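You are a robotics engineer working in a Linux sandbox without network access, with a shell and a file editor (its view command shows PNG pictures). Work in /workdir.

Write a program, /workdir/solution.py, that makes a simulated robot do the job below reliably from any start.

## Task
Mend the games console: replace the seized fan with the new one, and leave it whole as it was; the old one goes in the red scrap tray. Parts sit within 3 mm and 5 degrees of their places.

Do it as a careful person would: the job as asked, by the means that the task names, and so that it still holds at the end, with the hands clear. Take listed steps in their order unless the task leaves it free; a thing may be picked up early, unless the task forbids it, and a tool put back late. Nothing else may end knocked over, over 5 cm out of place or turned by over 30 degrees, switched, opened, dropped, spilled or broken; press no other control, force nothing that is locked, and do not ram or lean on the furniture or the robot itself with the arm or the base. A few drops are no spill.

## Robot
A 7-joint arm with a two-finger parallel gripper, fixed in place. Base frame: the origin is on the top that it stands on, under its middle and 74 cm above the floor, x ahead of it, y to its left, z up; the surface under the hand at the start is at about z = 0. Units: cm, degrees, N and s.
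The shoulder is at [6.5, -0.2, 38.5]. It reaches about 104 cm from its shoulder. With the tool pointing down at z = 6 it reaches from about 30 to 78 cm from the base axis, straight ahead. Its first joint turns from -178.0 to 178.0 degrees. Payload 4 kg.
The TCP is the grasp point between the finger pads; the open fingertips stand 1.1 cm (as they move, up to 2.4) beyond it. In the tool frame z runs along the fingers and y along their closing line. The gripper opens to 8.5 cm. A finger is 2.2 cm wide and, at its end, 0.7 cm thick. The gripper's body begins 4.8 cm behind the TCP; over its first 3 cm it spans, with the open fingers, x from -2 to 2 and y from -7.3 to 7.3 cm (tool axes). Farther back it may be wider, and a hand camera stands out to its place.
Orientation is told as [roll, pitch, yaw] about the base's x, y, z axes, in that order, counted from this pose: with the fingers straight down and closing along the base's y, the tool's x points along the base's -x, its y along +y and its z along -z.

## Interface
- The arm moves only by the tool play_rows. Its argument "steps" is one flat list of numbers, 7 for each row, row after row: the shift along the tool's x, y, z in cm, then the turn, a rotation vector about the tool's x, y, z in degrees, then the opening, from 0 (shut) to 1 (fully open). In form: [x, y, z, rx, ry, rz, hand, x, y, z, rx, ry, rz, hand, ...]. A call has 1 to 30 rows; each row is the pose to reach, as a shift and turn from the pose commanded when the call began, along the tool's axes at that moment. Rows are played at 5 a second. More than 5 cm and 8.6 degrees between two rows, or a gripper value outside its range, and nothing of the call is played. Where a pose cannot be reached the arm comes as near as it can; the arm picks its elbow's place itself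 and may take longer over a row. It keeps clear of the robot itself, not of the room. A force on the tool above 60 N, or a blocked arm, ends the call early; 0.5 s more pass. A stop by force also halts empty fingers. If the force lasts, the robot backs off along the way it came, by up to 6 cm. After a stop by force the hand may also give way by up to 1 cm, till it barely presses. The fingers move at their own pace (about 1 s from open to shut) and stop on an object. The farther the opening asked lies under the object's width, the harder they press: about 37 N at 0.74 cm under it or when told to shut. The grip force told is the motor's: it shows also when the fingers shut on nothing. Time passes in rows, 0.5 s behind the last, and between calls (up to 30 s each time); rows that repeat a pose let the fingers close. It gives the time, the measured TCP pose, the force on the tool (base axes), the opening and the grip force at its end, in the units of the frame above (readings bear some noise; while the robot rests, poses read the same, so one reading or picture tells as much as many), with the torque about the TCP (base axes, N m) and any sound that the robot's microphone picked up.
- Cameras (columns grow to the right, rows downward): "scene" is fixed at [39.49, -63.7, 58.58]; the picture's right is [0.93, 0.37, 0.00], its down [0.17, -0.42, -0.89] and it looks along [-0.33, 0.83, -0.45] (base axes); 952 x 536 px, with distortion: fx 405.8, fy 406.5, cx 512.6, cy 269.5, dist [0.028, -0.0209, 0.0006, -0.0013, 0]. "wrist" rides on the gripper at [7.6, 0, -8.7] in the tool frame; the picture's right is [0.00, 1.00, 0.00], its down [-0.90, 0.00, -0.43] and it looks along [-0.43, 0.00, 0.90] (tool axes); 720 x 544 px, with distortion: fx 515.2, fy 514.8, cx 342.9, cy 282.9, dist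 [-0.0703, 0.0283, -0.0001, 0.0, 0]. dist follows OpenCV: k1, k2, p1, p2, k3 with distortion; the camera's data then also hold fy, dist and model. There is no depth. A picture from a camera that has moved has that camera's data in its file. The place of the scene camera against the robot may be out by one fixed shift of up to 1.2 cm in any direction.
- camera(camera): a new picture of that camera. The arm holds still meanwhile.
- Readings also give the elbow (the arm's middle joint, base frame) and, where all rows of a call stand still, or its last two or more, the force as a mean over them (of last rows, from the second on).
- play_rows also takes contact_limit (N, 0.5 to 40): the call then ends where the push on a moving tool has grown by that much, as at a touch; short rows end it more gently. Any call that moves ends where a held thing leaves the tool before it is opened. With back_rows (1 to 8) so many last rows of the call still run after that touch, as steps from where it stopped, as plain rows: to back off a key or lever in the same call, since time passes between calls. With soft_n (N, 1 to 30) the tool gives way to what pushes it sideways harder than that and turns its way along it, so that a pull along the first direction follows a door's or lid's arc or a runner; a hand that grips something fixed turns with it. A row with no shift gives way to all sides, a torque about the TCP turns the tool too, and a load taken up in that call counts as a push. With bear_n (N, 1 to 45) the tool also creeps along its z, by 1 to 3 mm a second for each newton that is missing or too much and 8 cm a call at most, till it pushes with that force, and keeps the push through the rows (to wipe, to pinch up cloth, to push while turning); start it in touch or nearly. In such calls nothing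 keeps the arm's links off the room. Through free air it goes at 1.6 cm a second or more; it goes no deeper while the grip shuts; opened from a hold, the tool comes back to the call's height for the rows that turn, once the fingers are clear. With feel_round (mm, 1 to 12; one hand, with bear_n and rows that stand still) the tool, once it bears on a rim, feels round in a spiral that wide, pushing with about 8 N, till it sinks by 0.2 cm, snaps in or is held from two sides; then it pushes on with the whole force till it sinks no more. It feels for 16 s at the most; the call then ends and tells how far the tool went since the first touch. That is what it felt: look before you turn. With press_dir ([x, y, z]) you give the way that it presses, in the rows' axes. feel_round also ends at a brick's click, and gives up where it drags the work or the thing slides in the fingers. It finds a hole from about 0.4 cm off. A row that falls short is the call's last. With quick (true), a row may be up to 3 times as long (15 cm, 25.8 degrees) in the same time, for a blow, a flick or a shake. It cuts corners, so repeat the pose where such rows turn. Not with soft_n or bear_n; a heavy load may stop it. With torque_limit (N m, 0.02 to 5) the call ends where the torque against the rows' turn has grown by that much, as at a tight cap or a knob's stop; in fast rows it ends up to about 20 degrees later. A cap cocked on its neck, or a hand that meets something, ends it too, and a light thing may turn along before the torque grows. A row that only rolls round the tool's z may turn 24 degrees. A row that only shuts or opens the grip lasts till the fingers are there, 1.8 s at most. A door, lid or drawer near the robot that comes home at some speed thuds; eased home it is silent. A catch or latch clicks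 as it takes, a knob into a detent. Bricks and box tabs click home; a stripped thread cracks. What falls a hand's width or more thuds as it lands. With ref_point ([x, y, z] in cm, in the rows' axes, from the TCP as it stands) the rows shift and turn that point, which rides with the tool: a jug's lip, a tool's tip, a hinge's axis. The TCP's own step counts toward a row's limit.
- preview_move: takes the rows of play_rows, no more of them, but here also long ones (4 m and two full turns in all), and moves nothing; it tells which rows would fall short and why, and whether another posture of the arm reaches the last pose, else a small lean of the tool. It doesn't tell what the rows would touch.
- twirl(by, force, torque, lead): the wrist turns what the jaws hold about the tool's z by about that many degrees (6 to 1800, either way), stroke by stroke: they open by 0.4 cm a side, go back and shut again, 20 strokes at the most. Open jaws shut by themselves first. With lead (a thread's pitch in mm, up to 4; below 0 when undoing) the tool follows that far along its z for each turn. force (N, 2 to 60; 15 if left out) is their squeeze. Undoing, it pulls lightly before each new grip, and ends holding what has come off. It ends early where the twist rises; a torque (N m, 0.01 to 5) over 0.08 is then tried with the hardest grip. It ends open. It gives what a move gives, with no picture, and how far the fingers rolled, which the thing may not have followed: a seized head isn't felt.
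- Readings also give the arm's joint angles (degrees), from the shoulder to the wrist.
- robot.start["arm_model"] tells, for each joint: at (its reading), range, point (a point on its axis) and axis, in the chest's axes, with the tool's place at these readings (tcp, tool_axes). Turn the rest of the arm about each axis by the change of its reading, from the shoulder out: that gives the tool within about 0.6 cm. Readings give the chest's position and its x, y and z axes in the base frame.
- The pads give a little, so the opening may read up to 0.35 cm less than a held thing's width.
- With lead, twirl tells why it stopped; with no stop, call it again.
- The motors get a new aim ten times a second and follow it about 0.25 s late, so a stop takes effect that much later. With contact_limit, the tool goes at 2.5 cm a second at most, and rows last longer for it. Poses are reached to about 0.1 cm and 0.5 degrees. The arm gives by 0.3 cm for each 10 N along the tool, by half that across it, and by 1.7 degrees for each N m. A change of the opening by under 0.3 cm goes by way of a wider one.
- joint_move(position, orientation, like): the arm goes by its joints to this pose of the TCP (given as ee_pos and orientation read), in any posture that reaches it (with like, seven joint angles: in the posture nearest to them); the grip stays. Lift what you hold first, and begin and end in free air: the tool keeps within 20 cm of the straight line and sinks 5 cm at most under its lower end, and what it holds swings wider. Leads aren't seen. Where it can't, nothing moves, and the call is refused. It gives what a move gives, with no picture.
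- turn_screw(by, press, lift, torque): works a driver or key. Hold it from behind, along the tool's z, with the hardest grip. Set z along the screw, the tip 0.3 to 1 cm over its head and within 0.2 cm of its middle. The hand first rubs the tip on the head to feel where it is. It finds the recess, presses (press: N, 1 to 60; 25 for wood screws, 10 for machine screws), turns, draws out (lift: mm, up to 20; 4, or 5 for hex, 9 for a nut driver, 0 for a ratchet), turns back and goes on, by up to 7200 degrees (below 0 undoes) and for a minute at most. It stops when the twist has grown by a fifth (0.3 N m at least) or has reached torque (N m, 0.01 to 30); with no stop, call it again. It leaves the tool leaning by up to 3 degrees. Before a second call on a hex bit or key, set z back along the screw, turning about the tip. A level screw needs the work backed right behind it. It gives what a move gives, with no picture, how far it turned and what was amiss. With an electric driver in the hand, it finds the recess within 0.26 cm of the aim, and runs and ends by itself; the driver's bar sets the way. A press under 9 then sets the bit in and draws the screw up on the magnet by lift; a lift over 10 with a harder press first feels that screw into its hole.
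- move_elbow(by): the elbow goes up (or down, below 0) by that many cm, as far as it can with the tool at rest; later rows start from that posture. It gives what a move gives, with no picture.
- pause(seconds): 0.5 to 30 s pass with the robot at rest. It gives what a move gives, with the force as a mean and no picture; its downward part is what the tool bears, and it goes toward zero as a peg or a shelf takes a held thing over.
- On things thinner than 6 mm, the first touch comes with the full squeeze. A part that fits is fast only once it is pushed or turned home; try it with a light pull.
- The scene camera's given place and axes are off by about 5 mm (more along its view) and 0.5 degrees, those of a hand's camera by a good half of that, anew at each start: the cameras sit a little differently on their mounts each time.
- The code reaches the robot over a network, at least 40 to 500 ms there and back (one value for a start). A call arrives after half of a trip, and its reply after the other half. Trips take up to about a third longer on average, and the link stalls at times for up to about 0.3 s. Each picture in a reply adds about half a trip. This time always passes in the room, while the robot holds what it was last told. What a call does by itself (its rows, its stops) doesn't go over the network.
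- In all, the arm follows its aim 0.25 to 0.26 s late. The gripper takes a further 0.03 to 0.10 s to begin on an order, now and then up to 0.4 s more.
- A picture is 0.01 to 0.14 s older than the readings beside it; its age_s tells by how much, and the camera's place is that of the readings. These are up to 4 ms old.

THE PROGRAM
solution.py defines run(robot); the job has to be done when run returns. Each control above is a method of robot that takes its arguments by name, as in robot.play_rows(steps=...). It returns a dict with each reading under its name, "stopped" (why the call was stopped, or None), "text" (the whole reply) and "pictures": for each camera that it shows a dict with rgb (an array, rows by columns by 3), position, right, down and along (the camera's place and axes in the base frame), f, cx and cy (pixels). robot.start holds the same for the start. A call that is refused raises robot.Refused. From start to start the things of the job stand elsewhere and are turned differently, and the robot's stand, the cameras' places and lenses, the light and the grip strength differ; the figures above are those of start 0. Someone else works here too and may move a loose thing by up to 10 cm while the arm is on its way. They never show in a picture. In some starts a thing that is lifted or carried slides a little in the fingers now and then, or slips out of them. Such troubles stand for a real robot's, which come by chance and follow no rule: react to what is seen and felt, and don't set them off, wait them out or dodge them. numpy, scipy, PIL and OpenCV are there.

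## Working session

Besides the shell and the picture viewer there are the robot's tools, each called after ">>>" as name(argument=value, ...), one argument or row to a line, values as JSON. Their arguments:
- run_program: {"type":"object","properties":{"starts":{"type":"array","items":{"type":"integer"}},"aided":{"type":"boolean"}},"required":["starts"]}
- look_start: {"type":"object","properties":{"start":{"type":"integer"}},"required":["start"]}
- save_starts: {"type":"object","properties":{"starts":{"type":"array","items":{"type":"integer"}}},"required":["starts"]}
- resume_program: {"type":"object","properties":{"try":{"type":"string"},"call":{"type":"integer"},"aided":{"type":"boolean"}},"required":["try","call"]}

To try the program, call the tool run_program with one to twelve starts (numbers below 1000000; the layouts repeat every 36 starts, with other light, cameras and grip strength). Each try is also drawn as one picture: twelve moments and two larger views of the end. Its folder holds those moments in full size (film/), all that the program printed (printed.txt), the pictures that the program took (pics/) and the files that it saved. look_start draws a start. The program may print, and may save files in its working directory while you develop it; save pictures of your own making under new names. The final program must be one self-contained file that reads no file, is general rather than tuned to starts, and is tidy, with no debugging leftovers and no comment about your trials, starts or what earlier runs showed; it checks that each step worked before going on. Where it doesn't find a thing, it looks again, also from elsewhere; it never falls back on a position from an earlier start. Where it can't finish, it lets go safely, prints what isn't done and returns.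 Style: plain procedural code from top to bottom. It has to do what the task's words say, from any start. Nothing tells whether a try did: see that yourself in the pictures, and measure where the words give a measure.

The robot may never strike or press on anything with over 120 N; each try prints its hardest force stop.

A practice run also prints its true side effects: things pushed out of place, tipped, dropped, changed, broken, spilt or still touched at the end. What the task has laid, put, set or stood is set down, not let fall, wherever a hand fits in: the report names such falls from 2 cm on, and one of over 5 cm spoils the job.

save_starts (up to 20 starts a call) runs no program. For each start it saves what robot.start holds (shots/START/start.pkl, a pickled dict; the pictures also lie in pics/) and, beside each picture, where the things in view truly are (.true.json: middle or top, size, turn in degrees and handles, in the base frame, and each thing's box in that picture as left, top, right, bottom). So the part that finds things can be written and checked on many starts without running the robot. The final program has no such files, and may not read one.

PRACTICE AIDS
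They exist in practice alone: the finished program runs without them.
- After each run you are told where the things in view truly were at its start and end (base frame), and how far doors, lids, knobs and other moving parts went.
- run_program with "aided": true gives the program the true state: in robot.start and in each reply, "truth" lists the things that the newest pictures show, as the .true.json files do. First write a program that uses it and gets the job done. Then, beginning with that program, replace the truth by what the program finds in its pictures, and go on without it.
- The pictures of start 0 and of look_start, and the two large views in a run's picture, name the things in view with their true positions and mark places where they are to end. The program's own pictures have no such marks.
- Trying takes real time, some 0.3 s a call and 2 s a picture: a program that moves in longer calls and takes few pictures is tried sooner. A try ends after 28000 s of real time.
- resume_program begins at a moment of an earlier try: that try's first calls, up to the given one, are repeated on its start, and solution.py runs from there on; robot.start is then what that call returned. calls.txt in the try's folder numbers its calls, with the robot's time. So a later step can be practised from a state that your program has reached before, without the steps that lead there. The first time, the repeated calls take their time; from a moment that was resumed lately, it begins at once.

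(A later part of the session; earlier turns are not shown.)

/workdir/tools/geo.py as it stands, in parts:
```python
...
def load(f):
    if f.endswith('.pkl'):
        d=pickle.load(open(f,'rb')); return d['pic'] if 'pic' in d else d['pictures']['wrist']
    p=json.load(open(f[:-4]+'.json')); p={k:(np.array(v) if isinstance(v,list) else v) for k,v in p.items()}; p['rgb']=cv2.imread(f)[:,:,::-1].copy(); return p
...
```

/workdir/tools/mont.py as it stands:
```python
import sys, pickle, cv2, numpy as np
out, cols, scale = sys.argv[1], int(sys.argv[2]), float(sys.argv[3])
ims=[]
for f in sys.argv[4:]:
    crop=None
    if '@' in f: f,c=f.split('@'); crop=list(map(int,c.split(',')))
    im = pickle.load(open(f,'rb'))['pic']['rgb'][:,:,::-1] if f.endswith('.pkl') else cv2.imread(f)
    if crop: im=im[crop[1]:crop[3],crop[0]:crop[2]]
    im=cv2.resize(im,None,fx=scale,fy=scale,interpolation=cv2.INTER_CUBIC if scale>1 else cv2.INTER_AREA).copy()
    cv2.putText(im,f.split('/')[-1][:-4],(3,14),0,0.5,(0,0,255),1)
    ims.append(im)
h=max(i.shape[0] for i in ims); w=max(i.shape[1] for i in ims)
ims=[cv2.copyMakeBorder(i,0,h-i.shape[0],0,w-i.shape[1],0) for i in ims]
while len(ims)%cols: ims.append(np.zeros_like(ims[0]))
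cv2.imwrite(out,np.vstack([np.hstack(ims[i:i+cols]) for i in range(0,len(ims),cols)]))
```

View /workdir/view/m.png

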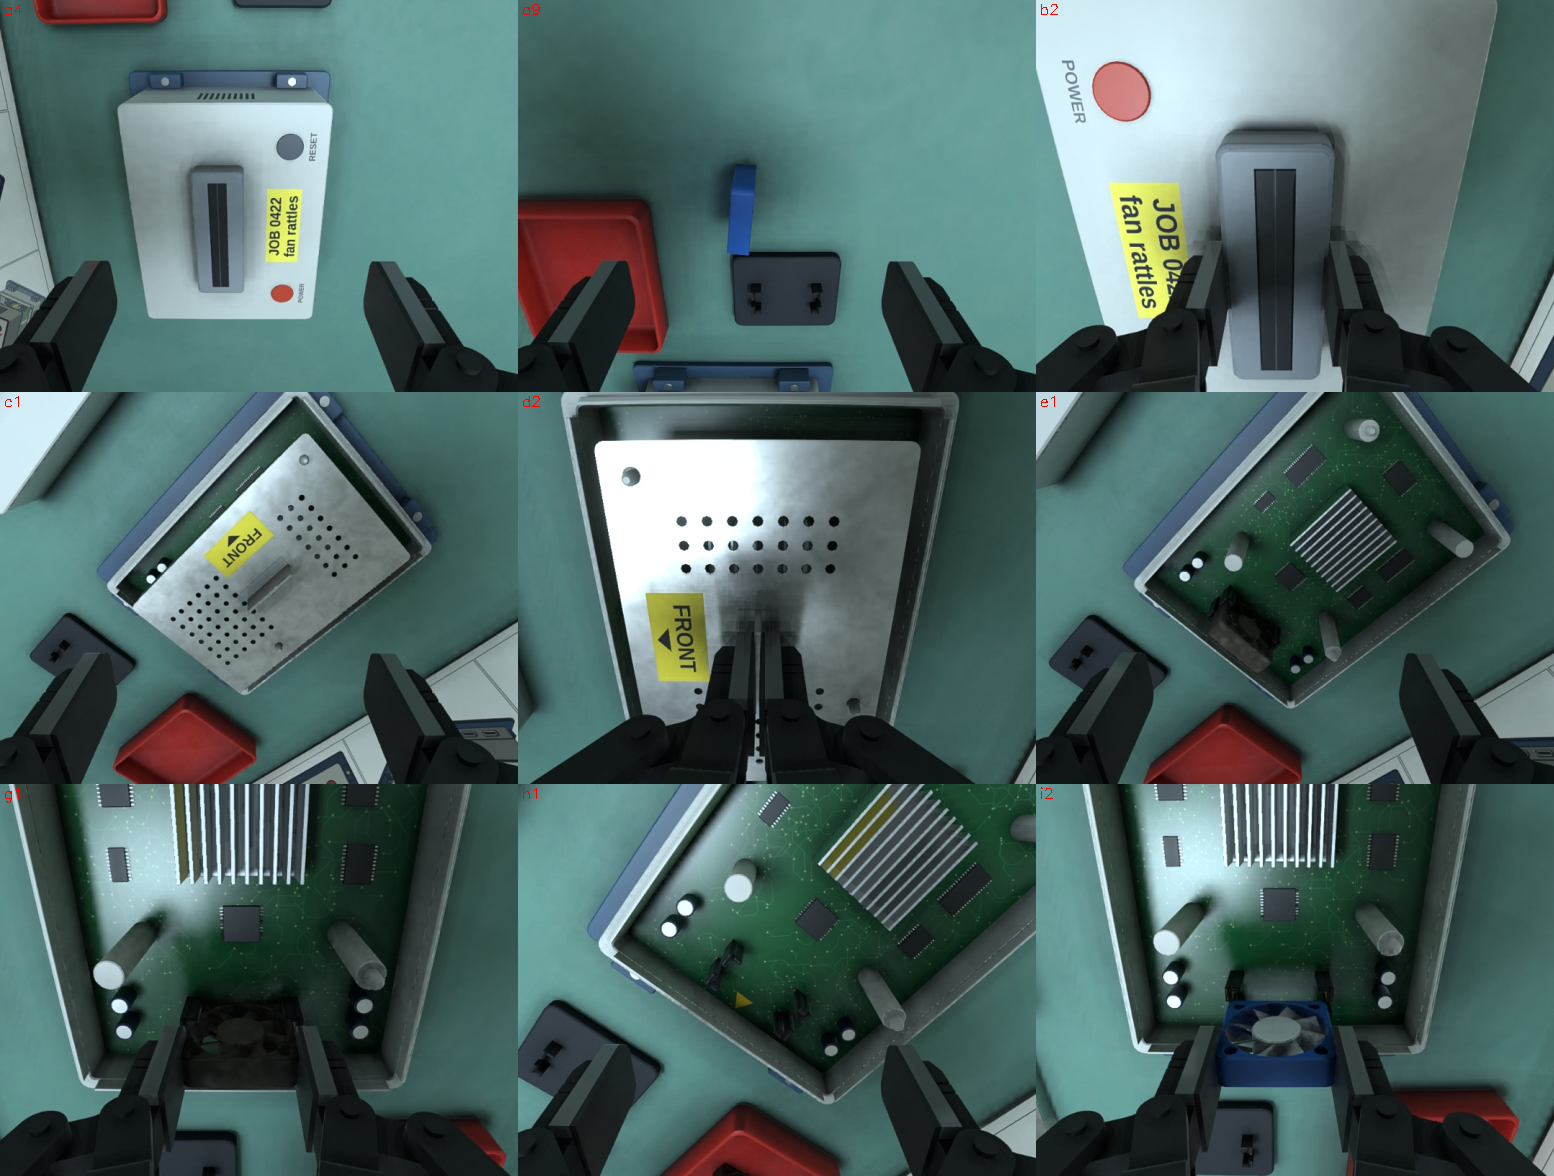

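View /workdir/start0/pics/000_scene.png

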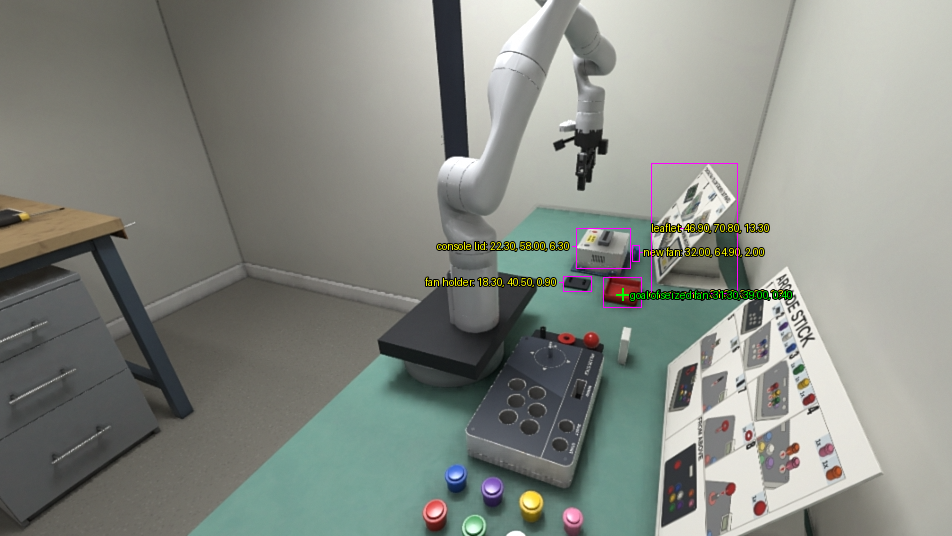

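```bash
cd /workdir; cat tools/survey.py; python tools/survey.py; python - <<'E'
import pickle
d=pickle.load(open('shots/1/start.pkl','rb'))
for k,v in d.items():
    if k=='pictures':
        for c,p in v.items(): print(c,{a:(b if a!='rgb' else b.shape) for a,b in p.items()})
    elif k!='text': print(k,v)
E
```

```text
import pickle, json, numpy as np, cv2
for s in range(36):
    d=pickle.load(open(f'shots/{s}/start.pkl','rb'))
    th={}
    for c in ('scene','wrist'):
        for t in json.load(open(f'shots/{s}/pics/000_{c}.true.json'))['things']:
            if 'centre' in t: th[t['name']]=t
    print(s,'ee',d['ee_pos'],d['orientation'],'cam',d['pictures']['scene']['position'], d['pictures']['scene']['f'], d['pictures']['wrist']['f'], d['pictures']['wrist']['rgb'].shape)
    for n in sorted(th): print('    ',n,th[n]['centre'],th[n]['size'],th[n]['yaw'],th[n]['tilt'])
for cam in ('scene','wrist'):
  for k in range(3):
    ims=[]
    for s in range(k*12,k*12+12):
        d=pickle.load(open(f'shots/{s}/start.pkl','rb'))
        im=cv2.resize(d['pictures'][cam]['rgb'][:,:,::-1],(634,357) if cam=='scene' else (480,363),interpolation=cv2.INTER_AREA).copy()
        cv2.putText(im,str(s),(5,25),0,0.9,(0,0,255),2)
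        ims.append(im)
    n=3 if cam=='scene' else 4
    cv2.imwrite(f'view/{cam}{k}.png',np.vstack([np.hstack(ims[i:i+n]) for i in range(0,12,n)]))
0 ee [15.95, 51.94, 27.09] [0.0, 0.0, 0.0] cam [ 39.49 -63.7   58.58] 405.8 515.2 (544, 720, 3)
     console lid [22.3, 58.0, 6.3] [17.6, 13.6, 6.1] -90.0 0
     fan holder [18.3, 40.5, 0.9] [6.0, 7.2, 1.8] -90.0 0
     leaflet [46.9, 70.8, 13.3] [42.0, 19.3, 26.5] -83.0 0
     new fan [32.0, 64.9, 2.0] [1.2, 4.0, 4.0] 14.0 0
     red scrap tray [31.3, 39.0, 1.3] [11.0, 9.0, 2.5] -90.0 0
1 ee [-1.17, 45.0, 28.4] [0.0, 0.0, 0.0] cam [-21.29  13.93  63.07] 761.2 515.2 (544, 720, 3)
     console lid [27.3, 68.0, 6.3] [17.6, 13.6, 6.1] -90.0 0
     fan holder [23.3, 50.5, 0.9] [6.0, 7.2, 1.8] -90.0 0
     new fan [26.0, 43.3, 2.0] [1.2, 4.0, 4.0] 174.0 0
2 ee [45.54, 6.56, 37.56] [0.0, -0.1, 0.0] cam [91.99 18.36 80.33] 761.2 515.2 (544, 720, 3)
     console lid [68.0, -22.3, 6.3] [17.6, 13.6, 6.1] 180.0 0
     fan holder [51.0, -16.4, 0.9] [6.0, 7.2, 1.8] 145.0 0
     new fan [47.2, -13.6, 2.4] [1.2, 4.0, 4.0] -113.0 14
3 ee [14.53, 45.95, 36.26] [0.0, 0.0, 0.0] cam [-18.87  90.55  78.34] 761.2 515.2 (544, 720, 3)
     console lid [22.3, 58.0, 6.3] [17.6, 13.6, 6.1] -90.0 0
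     fan holder [18.3, 40.5, 0.9] [6.0, 7.2, 1.8] -90.0 0
     new fan [31.1, 31.1, 2.0] [1.2, 4.0, 4.0] -50.0 0
     red scrap tray [28.5, 40.6, 1.3] [11.0, 9.0, 2.5] 95.0 0
4 ee [-9.6, 44.99, 37.54] [0.1, 0.0, 0.1] cam [-71.34 -31.38 119.24] 761.2 515.2 (544, 720, 3)
     console lid [22.3, 58.0, 6.3] [17.6, 13.6, 6.1] -90.0 0
     new fan [9.4, 47.5, 2.0] [1.2, 4.0, 4.0] -137.0 0
5 ee [22.29, 40.24, 36.11] [0.0, 0.0, 0.0] cam [-1.6  66.12 98.51] 761.2 515.2 (544, 720, 3)
     ball top [28.2, 16.5, 3.0] [3.5, 3.5, 3.3] -90.0 0
     console lid [22.3, 63.0, 6.3] [17.6, 13.6, 6.1] -90.0 0
     dust washer [22.6, 16.5, 1.9] [3.8, 3.8, 0.2] -90.0 0
     fan holder [18.3, 45.5, 0.9] [6.0, 7.2, 1.8] -90.0 0
     memory card [35.3, 16.5, 3.3] [4.7, 1.6, 6.6] -90.0 0
     new fan [21.8, 36.0, 2.0] [1.2, 4.0, 4.0] 70.0 0
     peg holder [22.6, 16.5, 1.2] [5.2, 16.4, 2.4] -90.0 0
     red scrap tray [31.3, 44.0, 1.3] [11.0, 9.0, 2.5] -90.0 0
     shaft sleeve [17.0, 16.5, 2.1] [1.4, 1.4, 2.6] -90.0 0
6 ee [7.92, 42.46, 35.58] [0.0, 0.0, 0.0] cam [-8.54 71.12 91.62] 704.1 515.2 (544, 720, 3)
     console lid [27.3, 63.0, 6.3] [17.6, 13.6, 6.1] -90.0 0
     fan holder [23.3, 45.5, 0.9] [6.0, 7.2, 1.8] -90.0 0
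     new fan [15.4, 52.8, 2.0] [1.2, 4.0, 4.0] 176.0 0
     red scrap tray [36.3, 44.0, 1.3] [11.0, 9.0, 2.5] -90.0 0
     shaft sleeve [22.0, 16.5, 2.1] [1.4, 1.4, 2.6] -90.0 0
7 ee [29.19, 33.39, 28.9] [0.0, 0.0, 0.0] cam [-39.84 -19.44  78.33] 761.2 515.2 (544, 720, 3)
     arcade stick case [28.3, 1.0, 4.5] [28.0, 17.6, 8.9] -90.0 0
     ball top [33.2, 21.5, 3.0] [3.5, 3.5, 3.3] -90.0 0
     console lid [27.3, 68.0, 6.3] [17.6, 13.6, 6.1] -90.0 0
     dust washer [27.6, 21.5, 1.9] [3.8, 3.8, 0.2] -90.0 0
     fan holder [18.2, 52.0, 0.9] [6.0, 7.2, 1.8] -122.0 0
     memory card [40.3, 21.5, 3.3] [4.7, 1.6, 6.6] -90.0 0
     new fan [24.4, 53.7, 2.4] [1.2, 4.0, 4.0] 123.0 14
     peg holder [27.6, 21.5, 1.2] [5.2, 16.4, 2.4] -90.0 0
     red scrap tray [36.3, 49.0, 1.3] [11.0, 9.0, 2.5] -90.0 0
     shaft sleeve [22.0, 21.5, 2.1] [1.4, 1.4, 2.6] -90.0 0
8 ee [3.78, 49.08, 31.09] [0.0, 0.0, 0.0] cam [ 0.62 80.97 95.39] 761.2 515.2 (544, 720, 3)
     console lid [27.3, 68.0, 6.3] [17.6, 13.6, 6.1] -90.0 0
     fan holder [23.3, 50.5, 0.9] [6.0, 7.2, 1.8] -90.0 0
     new fan [30.9, 39.7, 2.0] [1.2, 4.0, 4.0] 151.0 0
     red scrap tray [36.3, 49.0, 1.3] [11.0, 9.0, 2.5] -90.0 0
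     shaft sleeve [22.0, 21.5, 2.1] [1.4, 1.4, 2.6] -90.0 0
9 ee [19.47, 37.12, 36.65] [0.0, 0.0, 0.0] cam [-58.7  -52.09 104.58] 761.2 515.2 (544, 720, 3)
     ball top [28.2, 16.5, 3.0] [3.5, 3.5, 3.3] -90.0 0
     console lid [22.3, 63.0, 6.3] [17.6, 13.6, 6.1] -90.0 0
     dust washer [22.6, 16.5, 1.9] [3.8, 3.8, 0.2] -90.0 0
     fan holder [18.3, 45.5, 0.9] [6.0, 7.2, 1.8] -90.0 0
     leaflet [49.5, 53.6, 13.3] [42.0, 19.3, 26.5] -96.0 0
     memory card [35.3, 16.5, 3.3] [4.7, 1.6, 6.6] -90.0 0
     new fan [14.1, 32.4, 2.0] [1.2, 4.0, 4.0] -28.0 0
     peg holder [22.6, 16.5, 1.2] [5.2, 16.4, 2.4] -90.0 0
     red scrap tray [31.3, 44.0, 1.3] [11.0, 9.0, 2.5] -90.0 0
     shaft sleeve [17.0, 16.5, 2.1] [1.4, 1.4, 2.6] -90.0 0
10 ee [-19.53, 41.62, 28.05] [0.0, 0.0, 0.0] cam [-32.67   6.81  67.32] 761.2 515.2 (544, 720, 3)
     console lid [22.3, 63.0, 6.3] [17.6, 13.6, 6.1] -90.0 0
     new fan [10.6, 59.5, 2.0] [1.2, 4.0, 4.0] 155.0 0
11 ee [17.58, 42.42, 29.98] [0.0, 0.0, 0.0] cam [ -8.97 101.57  76.74] 761.2 515.2 (544, 720, 3)
     ball top [28.2, 21.5, 3.0] [3.5, 3.5, 3.3] -90.0 0
     console lid [22.3, 68.0, 6.3] [17.6, 13.6, 6.1] -90.0 0
     dust washer [22.6, 21.5, 1.9] [3.8, 3.8, 0.2] -90.0 0
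     fan holder [19.0, 45.8, 0.9] [6.0, 7.2, 1.8] -62.0 0
     leaflet [48.1, 60.3, 13.3] [42.0, 19.3, 26.5] -88.0 0
     memory card [35.3, 21.5, 3.3] [4.7, 1.6, 6.6] -90.0 0
     new fan [13.1, 42.8, 0.6] [1.2, 4.0, 4.0] -43.0 90
     peg holder [22.6, 21.5, 1.2] [5.2, 16.4, 2.4] -90.0 0
     red scrap tray [31.3, 49.0, 1.3] [11.0, 9.0, 2.5] -90.0 0
     shaft sleeve [17.0, 21.5, 2.1] [1.4, 1.4, 2.6] -90.0 0
12 ee [21.19, 38.87, 29.16] [0.0, 0.0, 0.0] cam [-23.91 100.64  69.75] 761.2 515.2 (544, 720, 3)
     ball top [33.2, 21.5, 3.0] [3.5, 3.5, 3.3] -90.0 0
     console lid [27.3, 68.0, 6.3] [17.6, 13.6, 6.1] -90.0 0
     dust washer [27.6, 21.5, 1.9] [3.8, 3.8, 0.2] -90.0 0
     fan holder [18.2, 49.5, 0.9] [6.0, 7.2, 1.8] -96.0 0
     memory card [40.3, 21.5, 3.3] [4.7, 1.6, 6.6] -90.0 0
     new fan [21.6, 54.4, 2.4] [1.2, 4.0, 4.0] 169.0 12
     peg holder [27.6, 21.5, 1.2] [5.2, 16.4, 2.4] -90.0 0
     red scrap tray [36.3, 49.0, 1.3] [11.0, 9.0, 2.5] -90.0 0
     shaft sleeve [22.0, 21.5, 2.1] [1.4, 1.4, 2.6] -90.0 0
13 ee [46.83, -22.98, 27.1] [0.0, 0.0, 0.0] cam [106.01  15.05  84.26] 761.2 515.2 (544, 720, 3)
     ball top [26.5, -33.2, 3.0] [3.5, 3.5, 3.3] 180.0 0
     console lid [73.0, -27.3, 6.3] [17.6, 13.6, 6.1] 180.0 0
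     dust washer [26.5, -27.6, 1.9] [3.8, 3.8, 0.2] 180.0 0
     fan holder [55.5, -23.3, 0.9] [6.0, 7.2, 1.8] 180.0 0
     memory card [26.5, -40.3, 3.3] [4.7, 1.6, 6.6] 180.0 0
     new fan [51.0, -13.1, 2.0] [1.2, 4.0, 4.0] 95.0 0
     peg holder [26.5, -27.6, 1.2] [5.2, 16.4, 2.4] -180.0 0
     red scrap tray [54.0, -36.3, 1.3] [11.0, 9.0, 2.5] 180.0 0
     shaft sleeve [26.5, -22.0, 2.1] [1.4, 1.4, 2.6] -180.0 0
14 ee [12.79, 46.23, 29.11] [0.0, 0.0, 0.0] cam [-37.15  94.55  67.85] 761.2 515.2 (544, 720, 3)
     ball top [33.2, 16.5, 3.0] [3.5, 3.5, 3.3] -90.0 0
     console lid [27.3, 63.0, 6.3] [17.6, 13.6, 6.1] -90.0 0
     dust washer [27.6, 16.5, 1.9] [3.8, 3.8, 0.2] -90.0 0
     fan holder [23.3, 45.5, 0.9] [6.0, 7.2, 1.8] -90.0 0
     new fan [12.9, 59.5, 2.0] [1.2, 4.0, 4.0] -27.0 0
     peg holder [27.6, 16.5, 1.2] [5.2, 16.4, 2.4] -90.0 0
     red scrap tray [36.3, 44.0, 1.3] [11.0, 9.0, 2.5] -90.0 0
     shaft sleeve [22.0, 16.5, 2.1] [1.4, 1.4, 2.6] -90.0 0
15 ee [-11.9, 42.24, 33.51] [0.0, 0.0, 0.0] cam [14.01  4.84 80.07] 761.2 515.2 (544, 720, 3)
     console lid [27.3, 63.0, 6.3] [17.6, 13.6, 6.1] -90.0 0
     new fan [17.3, 41.5, 0.6] [1.2, 4.0, 4.0] -140.0 90
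16 ee [-8.59, 45.43, 36.92] [0.0, 0.0, 0.0] cam [ 4.89 73.96 99.75] 761.2 515.2 (544, 720, 3)
     console lid [27.3, 63.0, 6.3] [17.6, 13.6, 6.1] -90.0 0
     new fan [19.5, 42.2, 2.4] [1.2, 4.0, 4.0] -87.0 15
17 ee [24.04, 44.68, 29.72] [0.1, 0.0, 0.0] cam [-12.03  39.19  69.28] 761.2 515.2 (544, 720, 3)
     console lid [70.9, 32.3, 6.3] [17.6, 13.6, 6.1] -135.0 0
     new fan [49.7, 10.1, 2.0] [1.2, 4.0, 4.0] 28.0 0
18 ee [52.79, 7.49, 33.98] [0.0, 0.0, 0.0] cam [43.8  53.38 91.13] 741.9 515.2 (544, 720, 3)
     ball top [35.1, -11.8, 3.0] [3.5, 3.5, 3.3] -135.0 0
     console lid [63.9, 25.2, 6.3] [17.6, 13.6, 6.1] -135.0 0
     dust washer [31.2, -7.8, 1.9] [3.8, 3.8, 0.2] -135.0 0
     fan holder [48.6, 15.9, 0.9] [6.0, 7.2, 1.8] -100.0 0
     leaflet [82.1, -0.7, 13.3] [42.0, 19.3, 26.5] -136.0 0
     memory card [40.2, -16.8, 3.3] [4.7, 1.6, 6.6] -135.0 0
     new fan [48.7, 20.6, 2.4] [1.2, 4.0, 4.0] -180.0 14
     peg holder [31.2, -7.8, 1.2] [5.2, 16.4, 2.4] -135.0 0
     red scrap tray [56.8, 5.4, 1.3] [11.0, 9.0, 2.5] -135.0 0
     shaft sleeve [27.2, -3.9, 2.1] [1.4, 1.4, 2.6] -135.0 0
19 ee [50.7, -18.71, 35.84] [0.0, 0.0, 0.0] cam [-19.37  26.43  65.46] 761.2 515.2 (544, 720, 3)
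     arcade stick case [24.3, -15.8, 4.5] [28.0, 17.6, 8.9] -135.0 0
     ball top [42.2, -4.7, 3.0] [3.5, 3.5, 3.3] -135.0 0
     console lid [70.9, 32.3, 6.3] [17.6, 13.6, 6.1] -135.0 0
     dust washer [38.3, -0.8, 1.9] [3.8, 3.8, 0.2] -135.0 0
     leaflet [46.1, -37.6, 13.3] [42.0, 19.3, 26.5] -135.0 0
     memory card [47.2, -9.8, 3.3] [4.7, 1.6, 6.6] -135.0 0
     new fan [46.2, 15.4, 2.0] [1.2, 4.0, 4.0] 119.0 0
     peg holder [38.3, -0.8, 1.2] [5.2, 16.4, 2.4] -135.0 0
     shaft sleeve [34.3, 3.2, 2.1] [1.4, 1.4, 2.6] -135.0 0
20 ee [21.79, 49.77, 27.9] [0.0, 0.0, 0.0] cam [ 1.44 88.47 91.7 ] 761.2 515.2 (544, 720, 3)
     ball top [28.2, 21.5, 3.0] [3.5, 3.5, 3.3] -90.0 0
     console lid [22.3, 68.0, 6.3] [17.6, 13.6, 6.1] -90.0 0
     dust washer [22.6, 21.5, 1.9] [3.8, 3.8, 0.2] -90.0 0
     fan holder [18.3, 50.5, 0.9] [6.0, 7.2, 1.8] -90.0 0
     leaflet [49.6, 61.1, 13.3] [42.0, 19.3, 26.5] -89.0 0
     memory card [35.3, 21.5, 3.3] [4.7, 1.6, 6.6] -90.0 0
     new fan [9.6, 59.2, 2.0] [1.2, 4.0, 4.0] -12.0 0
     peg holder [22.6, 21.5, 1.2] [5.2, 16.4, 2.4] -90.0 0
     red scrap tray [31.3, 49.0, 1.3] [11.0, 9.0, 2.5] -90.0 0
     shaft sleeve [17.0, 21.5, 2.1] [1.4, 1.4, 2.6] -90.0 0
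21 ee [27.25, 45.53, 31.9] [0.1, 0.0, 0.0] cam [-8.22 28.41 70.65] 761.2 515.2 (544, 720, 3)
     console lid [70.9, 32.3, 6.3] [17.6, 13.6, 6.1] -135.0 0
     new fan [47.2, 15.7, 2.0] [1.2, 4.0, 4.0] -5.0 0
22 ee [39.11, 31.24, 31.17] [0.0, 0.0, 0.0] cam [-15.74  87.24  77.29] 682.1 515.2 (544, 720, 3)
     ball top [28.2, 16.5, 3.0] [3.5, 3.5, 3.3] -90.0 0
     console lid [22.3, 63.0, 6.3] [17.6, 13.6, 6.1] -90.0 0
     dust washer [22.6, 16.5, 1.9] [3.8, 3.8, 0.2] -90.0 0
     fan holder [18.3, 45.5, 0.9] [6.0, 7.2, 1.8] -90.0 0
     leaflet [54.2, -4.0, 13.3] [42.0, 19.3, 26.5] -90.0 0
     memory card [35.3, 16.5, 3.3] [4.7, 1.6, 6.6] -90.0 0
     new fan [19.7, 34.4, 2.0] [1.2, 4.0, 4.0] 7.0 0
     peg holder [22.6, 16.5, 1.2] [5.2, 16.4, 2.4] -90.0 0
     red scrap tray [31.3, 44.0, 1.3] [11.0, 9.0, 2.5] -90.0 0
     shaft sleeve [17.0, 16.5, 2.1] [1.4, 1.4, 2.6] -90.0 0
23 ee [-6.31, 50.8, 30.94] [0.0, 0.0, 0.0] cam [-20.4   15.64  79.35] 749.5 515.2 (544, 720, 3)
     console lid [27.3, 58.0, 6.3] [17.6, 13.6, 6.1] -90.0 0
     fan holder [23.3, 40.5, 0.9] [6.0, 7.2, 1.8] -90.0 0
     new fan [17.9, 37.1, 2.0] [1.2, 4.0, 4.0] 35.0 0
24 ee [47.9, 17.1, 32.3] [0.0, 0.0, 0.0] cam [-62.28 -69.    99.61] 761.2 515.2 (544, 720, 3)
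     ball top [33.2, 6.5, 3.0] [3.5, 3.5, 3.3] -90.0 0
     console lid [27.3, 53.0, 6.3] [17.6, 13.6, 6.1] -90.0 0
     dust washer [27.6, 6.5, 1.9] [3.8, 3.8, 0.2] -90.0 0
     fan holder [23.3, 35.5, 0.9] [6.0, 7.2, 1.8] -90.0 0
     leaflet [55.5, 50.0, 13.3] [42.0, 19.3, 26.5] -90.0 0
     memory card [40.3, 6.5, 3.3] [4.7, 1.6, 6.6] -90.0 0
     new fan [14.4, 54.2, 2.0] [1.2, 4.0, 4.0] -119.0 0
     peg holder [27.6, 6.5, 1.2] [5.2, 16.4, 2.4] -90.0 0
     red scrap tray [36.3, 34.0, 1.3] [11.0, 9.0, 2.5] -90.0 0
     shaft sleeve [22.0, 6.5, 2.1] [1.4, 1.4, 2.6] -90.0 0
25 ee [18.46, 42.14, 37.48] [0.1, 0.0, 0.0] cam [-23.    29.95  86.71] 736.2 515.2 (544, 720, 3)
     console lid [27.3, 58.0, 6.3] [17.6, 13.6, 6.1] -90.0 0
     fan holder [23.3, 40.5, 0.9] [6.0, 7.2, 1.8] -90.0 0
     new fan [14.4, 46.4, 2.0] [1.2, 4.0, 4.0] -51.0 0
     red scrap tray [36.3, 39.0, 1.3] [11.0, 9.0, 2.5] -90.0 0
26 ee [34.47, 25.37, 30.0] [0.0, 0.0, 0.0] cam [-9.09 98.6  84.25] 760.4 515.2 (544, 720, 3)
     arcade stick case [28.3, 1.0, 4.5] [28.0, 17.6, 8.9] -90.0 0
     ball top [33.2, 21.5, 3.0] [3.5, 3.5, 3.3] -90.0 0
     console lid [27.3, 68.0, 6.3] [17.6, 13.6, 6.1] -90.0 0
     dust washer [27.6, 21.5, 1.9] [3.8, 3.8, 0.2] -90.0 0
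     fan holder [23.3, 50.5, 0.9] [6.0, 7.2, 1.8] -90.0 0
     leaflet [59.2, 1.0, 13.3] [42.0, 19.3, 26.5] -90.0 0
     memory card [40.3, 21.5, 3.3] [4.7, 1.6, 6.6] -90.0 0
     new fan [26.3, 41.7, 2.0] [1.2, 4.0, 4.0] 97.0 0
     peg holder [27.6, 21.5, 1.2] [5.2, 16.4, 2.4] -90.0 0
     red scrap tray [36.3, 49.0, 1.3] [11.0, 9.0, 2.5] -90.0 0
     shaft sleeve [22.0, 21.5, 2.1] [1.4, 1.4, 2.6] -90.0 0
27 ee [48.58, 24.34, 37.33] [0.0, 0.0, 0.0] cam [-38.89  97.77 119.81] 761.2 515.2 (544, 720, 3)
     ball top [28.2, 21.5, 3.0] [3.5, 3.5, 3.3] -90.0 0
     console lid [22.3, 68.0, 6.3] [17.6, 13.6, 6.1] -90.0 0
     dust washer [22.6, 21.5, 1.9] [3.8, 3.8, 0.2] -90.0 0
     leaflet [54.2, 1.0, 13.3] [42.0, 19.3, 26.5] -90.0 0
     memory card [35.3, 21.5, 3.3] [4.7, 1.6, 6.6] -90.0 0
     new fan [9.5, 52.3, 2.0] [1.2, 4.0, 4.0] -59.0 0
28 ee [6.84, 41.66, 30.17] [0.0, 0.0, 0.0] cam [-2.38 -6.11 59.  ] 761.2 515.2 (544, 720, 3)
     console lid [22.3, 68.0, 6.3] [17.6, 13.6, 6.1] -90.0 0
     dust washer [22.6, 21.5, 1.9] [3.8, 3.8, 0.2] -90.0 0
     fan holder [12.5, 52.6, 0.9] [6.0, 7.2, 1.8] -84.0 0
     memory card [35.3, 21.5, 3.3] [4.7, 1.6, 6.6] -90.0 0
     new fan [10.2, 47.3, 2.4] [1.2, 4.0, 4.0] -161.0 13
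     peg holder [22.6, 21.5, 1.2] [5.2, 16.4, 2.4] -90.0 0
     red scrap tray [31.3, 49.0, 1.3] [11.0, 9.0, 2.5] -90.0 0
     shaft sleeve [17.0, 21.5, 2.1] [1.4, 1.4, 2.6] -90.0 0
29 ee [-11.2, 44.6, 34.85] [0.0, 0.0, 0.1] cam [-24.29  99.54  80.7 ] 761.2 515.2 (544, 720, 3)
     console lid [22.3, 68.0, 6.3] [17.6, 13.6, 6.1] -90.0 0
     new fan [16.5, 44.2, 2.0] [1.2, 4.0, 4.0] -114.0 0
30 ee [41.45, 35.13, 28.75] [0.0, 0.0, 0.0] cam [-26.6   15.13  71.79] 761.2 515.2 (544, 720, 3)
     ball top [33.2, 16.5, 3.0] [3.5, 3.5, 3.3] -90.0 0
     console lid [27.3, 63.0, 6.3] [17.6, 13.6, 6.1] -90.0 0
     fan holder [23.3, 45.5, 0.9] [6.0, 7.2, 1.8] -90.0 0
     leaflet [53.3, 67.3, 13.3] [42.0, 19.3, 26.5] -91.0 0
     memory card [40.3, 16.5, 3.3] [4.7, 1.6, 6.6] -90.0 0
     new fan [17.2, 50.0, 2.0] [1.2, 4.0, 4.0] 18.0 0
     peg holder [27.6, 16.5, 1.2] [5.2, 16.4, 2.4] -90.0 0
     red scrap tray [36.3, 44.0, 1.3] [11.0, 9.0, 2.5] -90.0 0
31 ee [44.91, 30.59, 32.87] [0.0, 0.0, 0.1] cam [-17.09  88.9   75.34] 690.7 515.2 (544, 720, 3)
     ball top [33.2, 21.5, 3.0] [3.5, 3.5, 3.3] -90.0 0
     console lid [27.3, 68.0, 6.3] [17.6, 13.6, 6.1] -90.0 0
     dust washer [27.6, 21.5, 1.9] [3.8, 3.8, 0.2] -90.0 0
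     fan holder [23.3, 50.5, 0.9] [6.0, 7.2, 1.8] -90.0 0
     leaflet [55.6, 65.6, 13.3] [42.0, 19.3, 26.5] -82.0 0
     memory card [40.3, 21.5, 3.3] [4.7, 1.6, 6.6] -90.0 0
     new fan [28.7, 45.5, 0.6] [1.2, 4.0, 4.0] 170.0 90
     peg holder [27.6, 21.5, 1.2] [5.2, 16.4, 2.4] -90.0 0
     red scrap tray [36.3, 49.0, 1.3] [11.0, 9.0, 2.5] -90.0 0
     shaft sleeve [22.0, 21.5, 2.1] [1.4, 1.4, 2.6] -90.0 0
32 ee [31.14, 29.03, 34.28] [0.0, 0.0, 0.0] cam [-21.49  24.16  83.92] 761.2 515.2 (544, 720, 3)
     arcade stick case [23.3, 1.0, 4.5] [28.0, 17.6, 8.9] -90.0 0
     ball top [28.2, 21.5, 3.0] [3.5, 3.5, 3.3] -90.0 0
     console lid [22.3, 68.0, 6.3] [17.6, 13.6, 6.1] -90.0 0
     dust washer [22.6, 21.5, 1.9] [3.8, 3.8, 0.2] -90.0 0
     fan holder [16.9, 45.7, 0.9] [6.0, 7.2, 1.8] -105.0 0
     leaflet [54.2, 1.0, 13.3] [42.0, 19.3, 26.5] -90.0 0
     memory card [35.3, 21.5, 3.3] [4.7, 1.6, 6.6] -90.0 0
     new fan [22.8, 44.9, 1.0] [1.2, 4.0, 4.0] 165.0 99
     peg holder [22.6, 21.5, 1.2] [5.2, 16.4, 2.4] -90.0 0
     red scrap tray [31.3, 49.0, 1.3] [11.0, 9.0, 2.5] -90.0 0
     shaft sleeve [17.0, 21.5, 2.1] [1.4, 1.4, 2.6] -90.0 0
33 ee [47.38, 4.48, 37.27] [0.0, 0.0, 0.0] cam [102.12  26.73  74.57] 761.2 515.2 (544, 720, 3)
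     console lid [68.0, -22.3, 6.3] [17.6, 13.6, 6.1] 180.0 0
     fan holder [50.5, -18.3, 0.9] [6.0, 7.2, 1.8] 180.0 0
     new fan [53.0, -10.0, 2.0] [1.2, 4.0, 4.0] -35.0 0
34 ee [2.92, 49.8, 34.0] [0.0, 0.0, 0.0] cam [-19.06  16.6   73.62] 761.2 515.2 (544, 720, 3)
     console lid [27.3, 63.0, 6.3] [17.6, 13.6, 6.1] -90.0 0
     fan holder [23.3, 45.5, 0.9] [6.0, 7.2, 1.8] -90.0 0
     new fan [26.5, 35.0, 2.0] [1.2, 4.0, 4.0] -17.0 0
35 ee [-15.33, 43.34, 37.38] [0.0, 0.0, 0.1] cam [-28.89  89.89  84.72] 761.2 515.2 (544, 720, 3)
     console lid [22.3, 63.0, 6.3] [17.6, 13.6, 6.1] -90.0 0
     new fan [14.8, 39.0, 2.0] [1.2, 4.0, 4.0] 32.0 0
stopped None
clock 0.0
ee_pos [-1.17, 45.0, 28.4]
orientation [0.0, 0.0, 0.0]
contact_force [-0.2, 0.0, 0.3]
wrist_torque [0.02, 0.0, -0.02]
gripper_width 8.53
grip_force 0.0
joint angles [93.3, 27.2, -8.1, 95.1, 4.4, 58.0, 77.1]
elbow [5.37, 19.08, 75.94]
chest position [-0.0, 0.01, 38.47]
chest axes [[1.0, 0.0, 0.0], [0.0, 1.0, 0.0], [0.0, 0.0, 1.0]]
scene {'position': array([-21.29,  13.93,  63.07]), 'right': array([ 0.661 , -0.7504,  0.    ]), 'down': array([-0.4179, -0.3681, -0.8306]), 'along': array([ 0.6232,  0.549 , -0.5569]), 'f': 761.2, 'cx': 512.6, 'cy': 269.5, 'fy': 762.5, 'dist': array([ 0.028 , -0.0209,  0.0006, -0.0013,  0.    ]), 'model': 'radial', 'age_s': 0.102, 'rgb': (536, 952, 3)}
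wrist {'position': array([-8.75, 44.99, 37.09]), 'right': array([-1.e-04,  1.e+00,  9.e-04]), 'down': array([ 9.020e-01, -3.000e-04,  4.316e-01]), 'along': array([ 4.316e-01,  9.000e-04, -9.020e-01]), 'f': 515.2, 'cx': 342.9, 'cy': 282.9, 'fy': 514.8, 'dist': array([-0.0703,  0.0283, -0.0001,  0.    ,  0.    ]), 'model': 'radial', 'age_s': 0.104, 'rgb': (544, 720, 3)}
arm_model {'at': [93.33, 27.15, -8.11, 95.11, 4.37, 58.02, 77.13], 'range': [[-175.0, 175.0], [-126.0, 126.0], [-175.0, 175.0], [2.0, 145.0], [-175.0, 175.0], [-117.0, 117.0], [-175.0, 175.0]], 'point': [[6.0, 0.0, -12.83], [6.54, 0.03, 0.0], [6.62, 9.65, 18.72], [5.43, 19.12, 37.48], [0.87, 36.24, 26.49], [-1.15, 45.0, 20.89], [-1.16, 45.01, 4.14]], 'axis': [[0.0, 0.0, 1.0], [-0.9983, -0.0581, 0.0], [0.0265, -0.4556, -0.8898], [-0.981, -0.1828, 0.0644], [0.1889, -0.8272, 0.5292], [-0.9749, -0.2227, -0.0002], [-0.0001, -0.0005, 1.0]], 'slides': [False, False, False, False, False, False, False], 'tcp': [-1.16, 45.02, -10.06], 'tool_axes': [[-1.0, 0.0, -0.0001], [0.0, 1.0, 0.0005], [0.0001, 0.0005, -1.0]]}
```

```bash
cd /workdir; python tools/mont.py view/m.png 6 0.42 $(for i in $(seq 0 35); do echo shots/$i/pics/000_wrist.png; done)
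```

```text
(no output)
```

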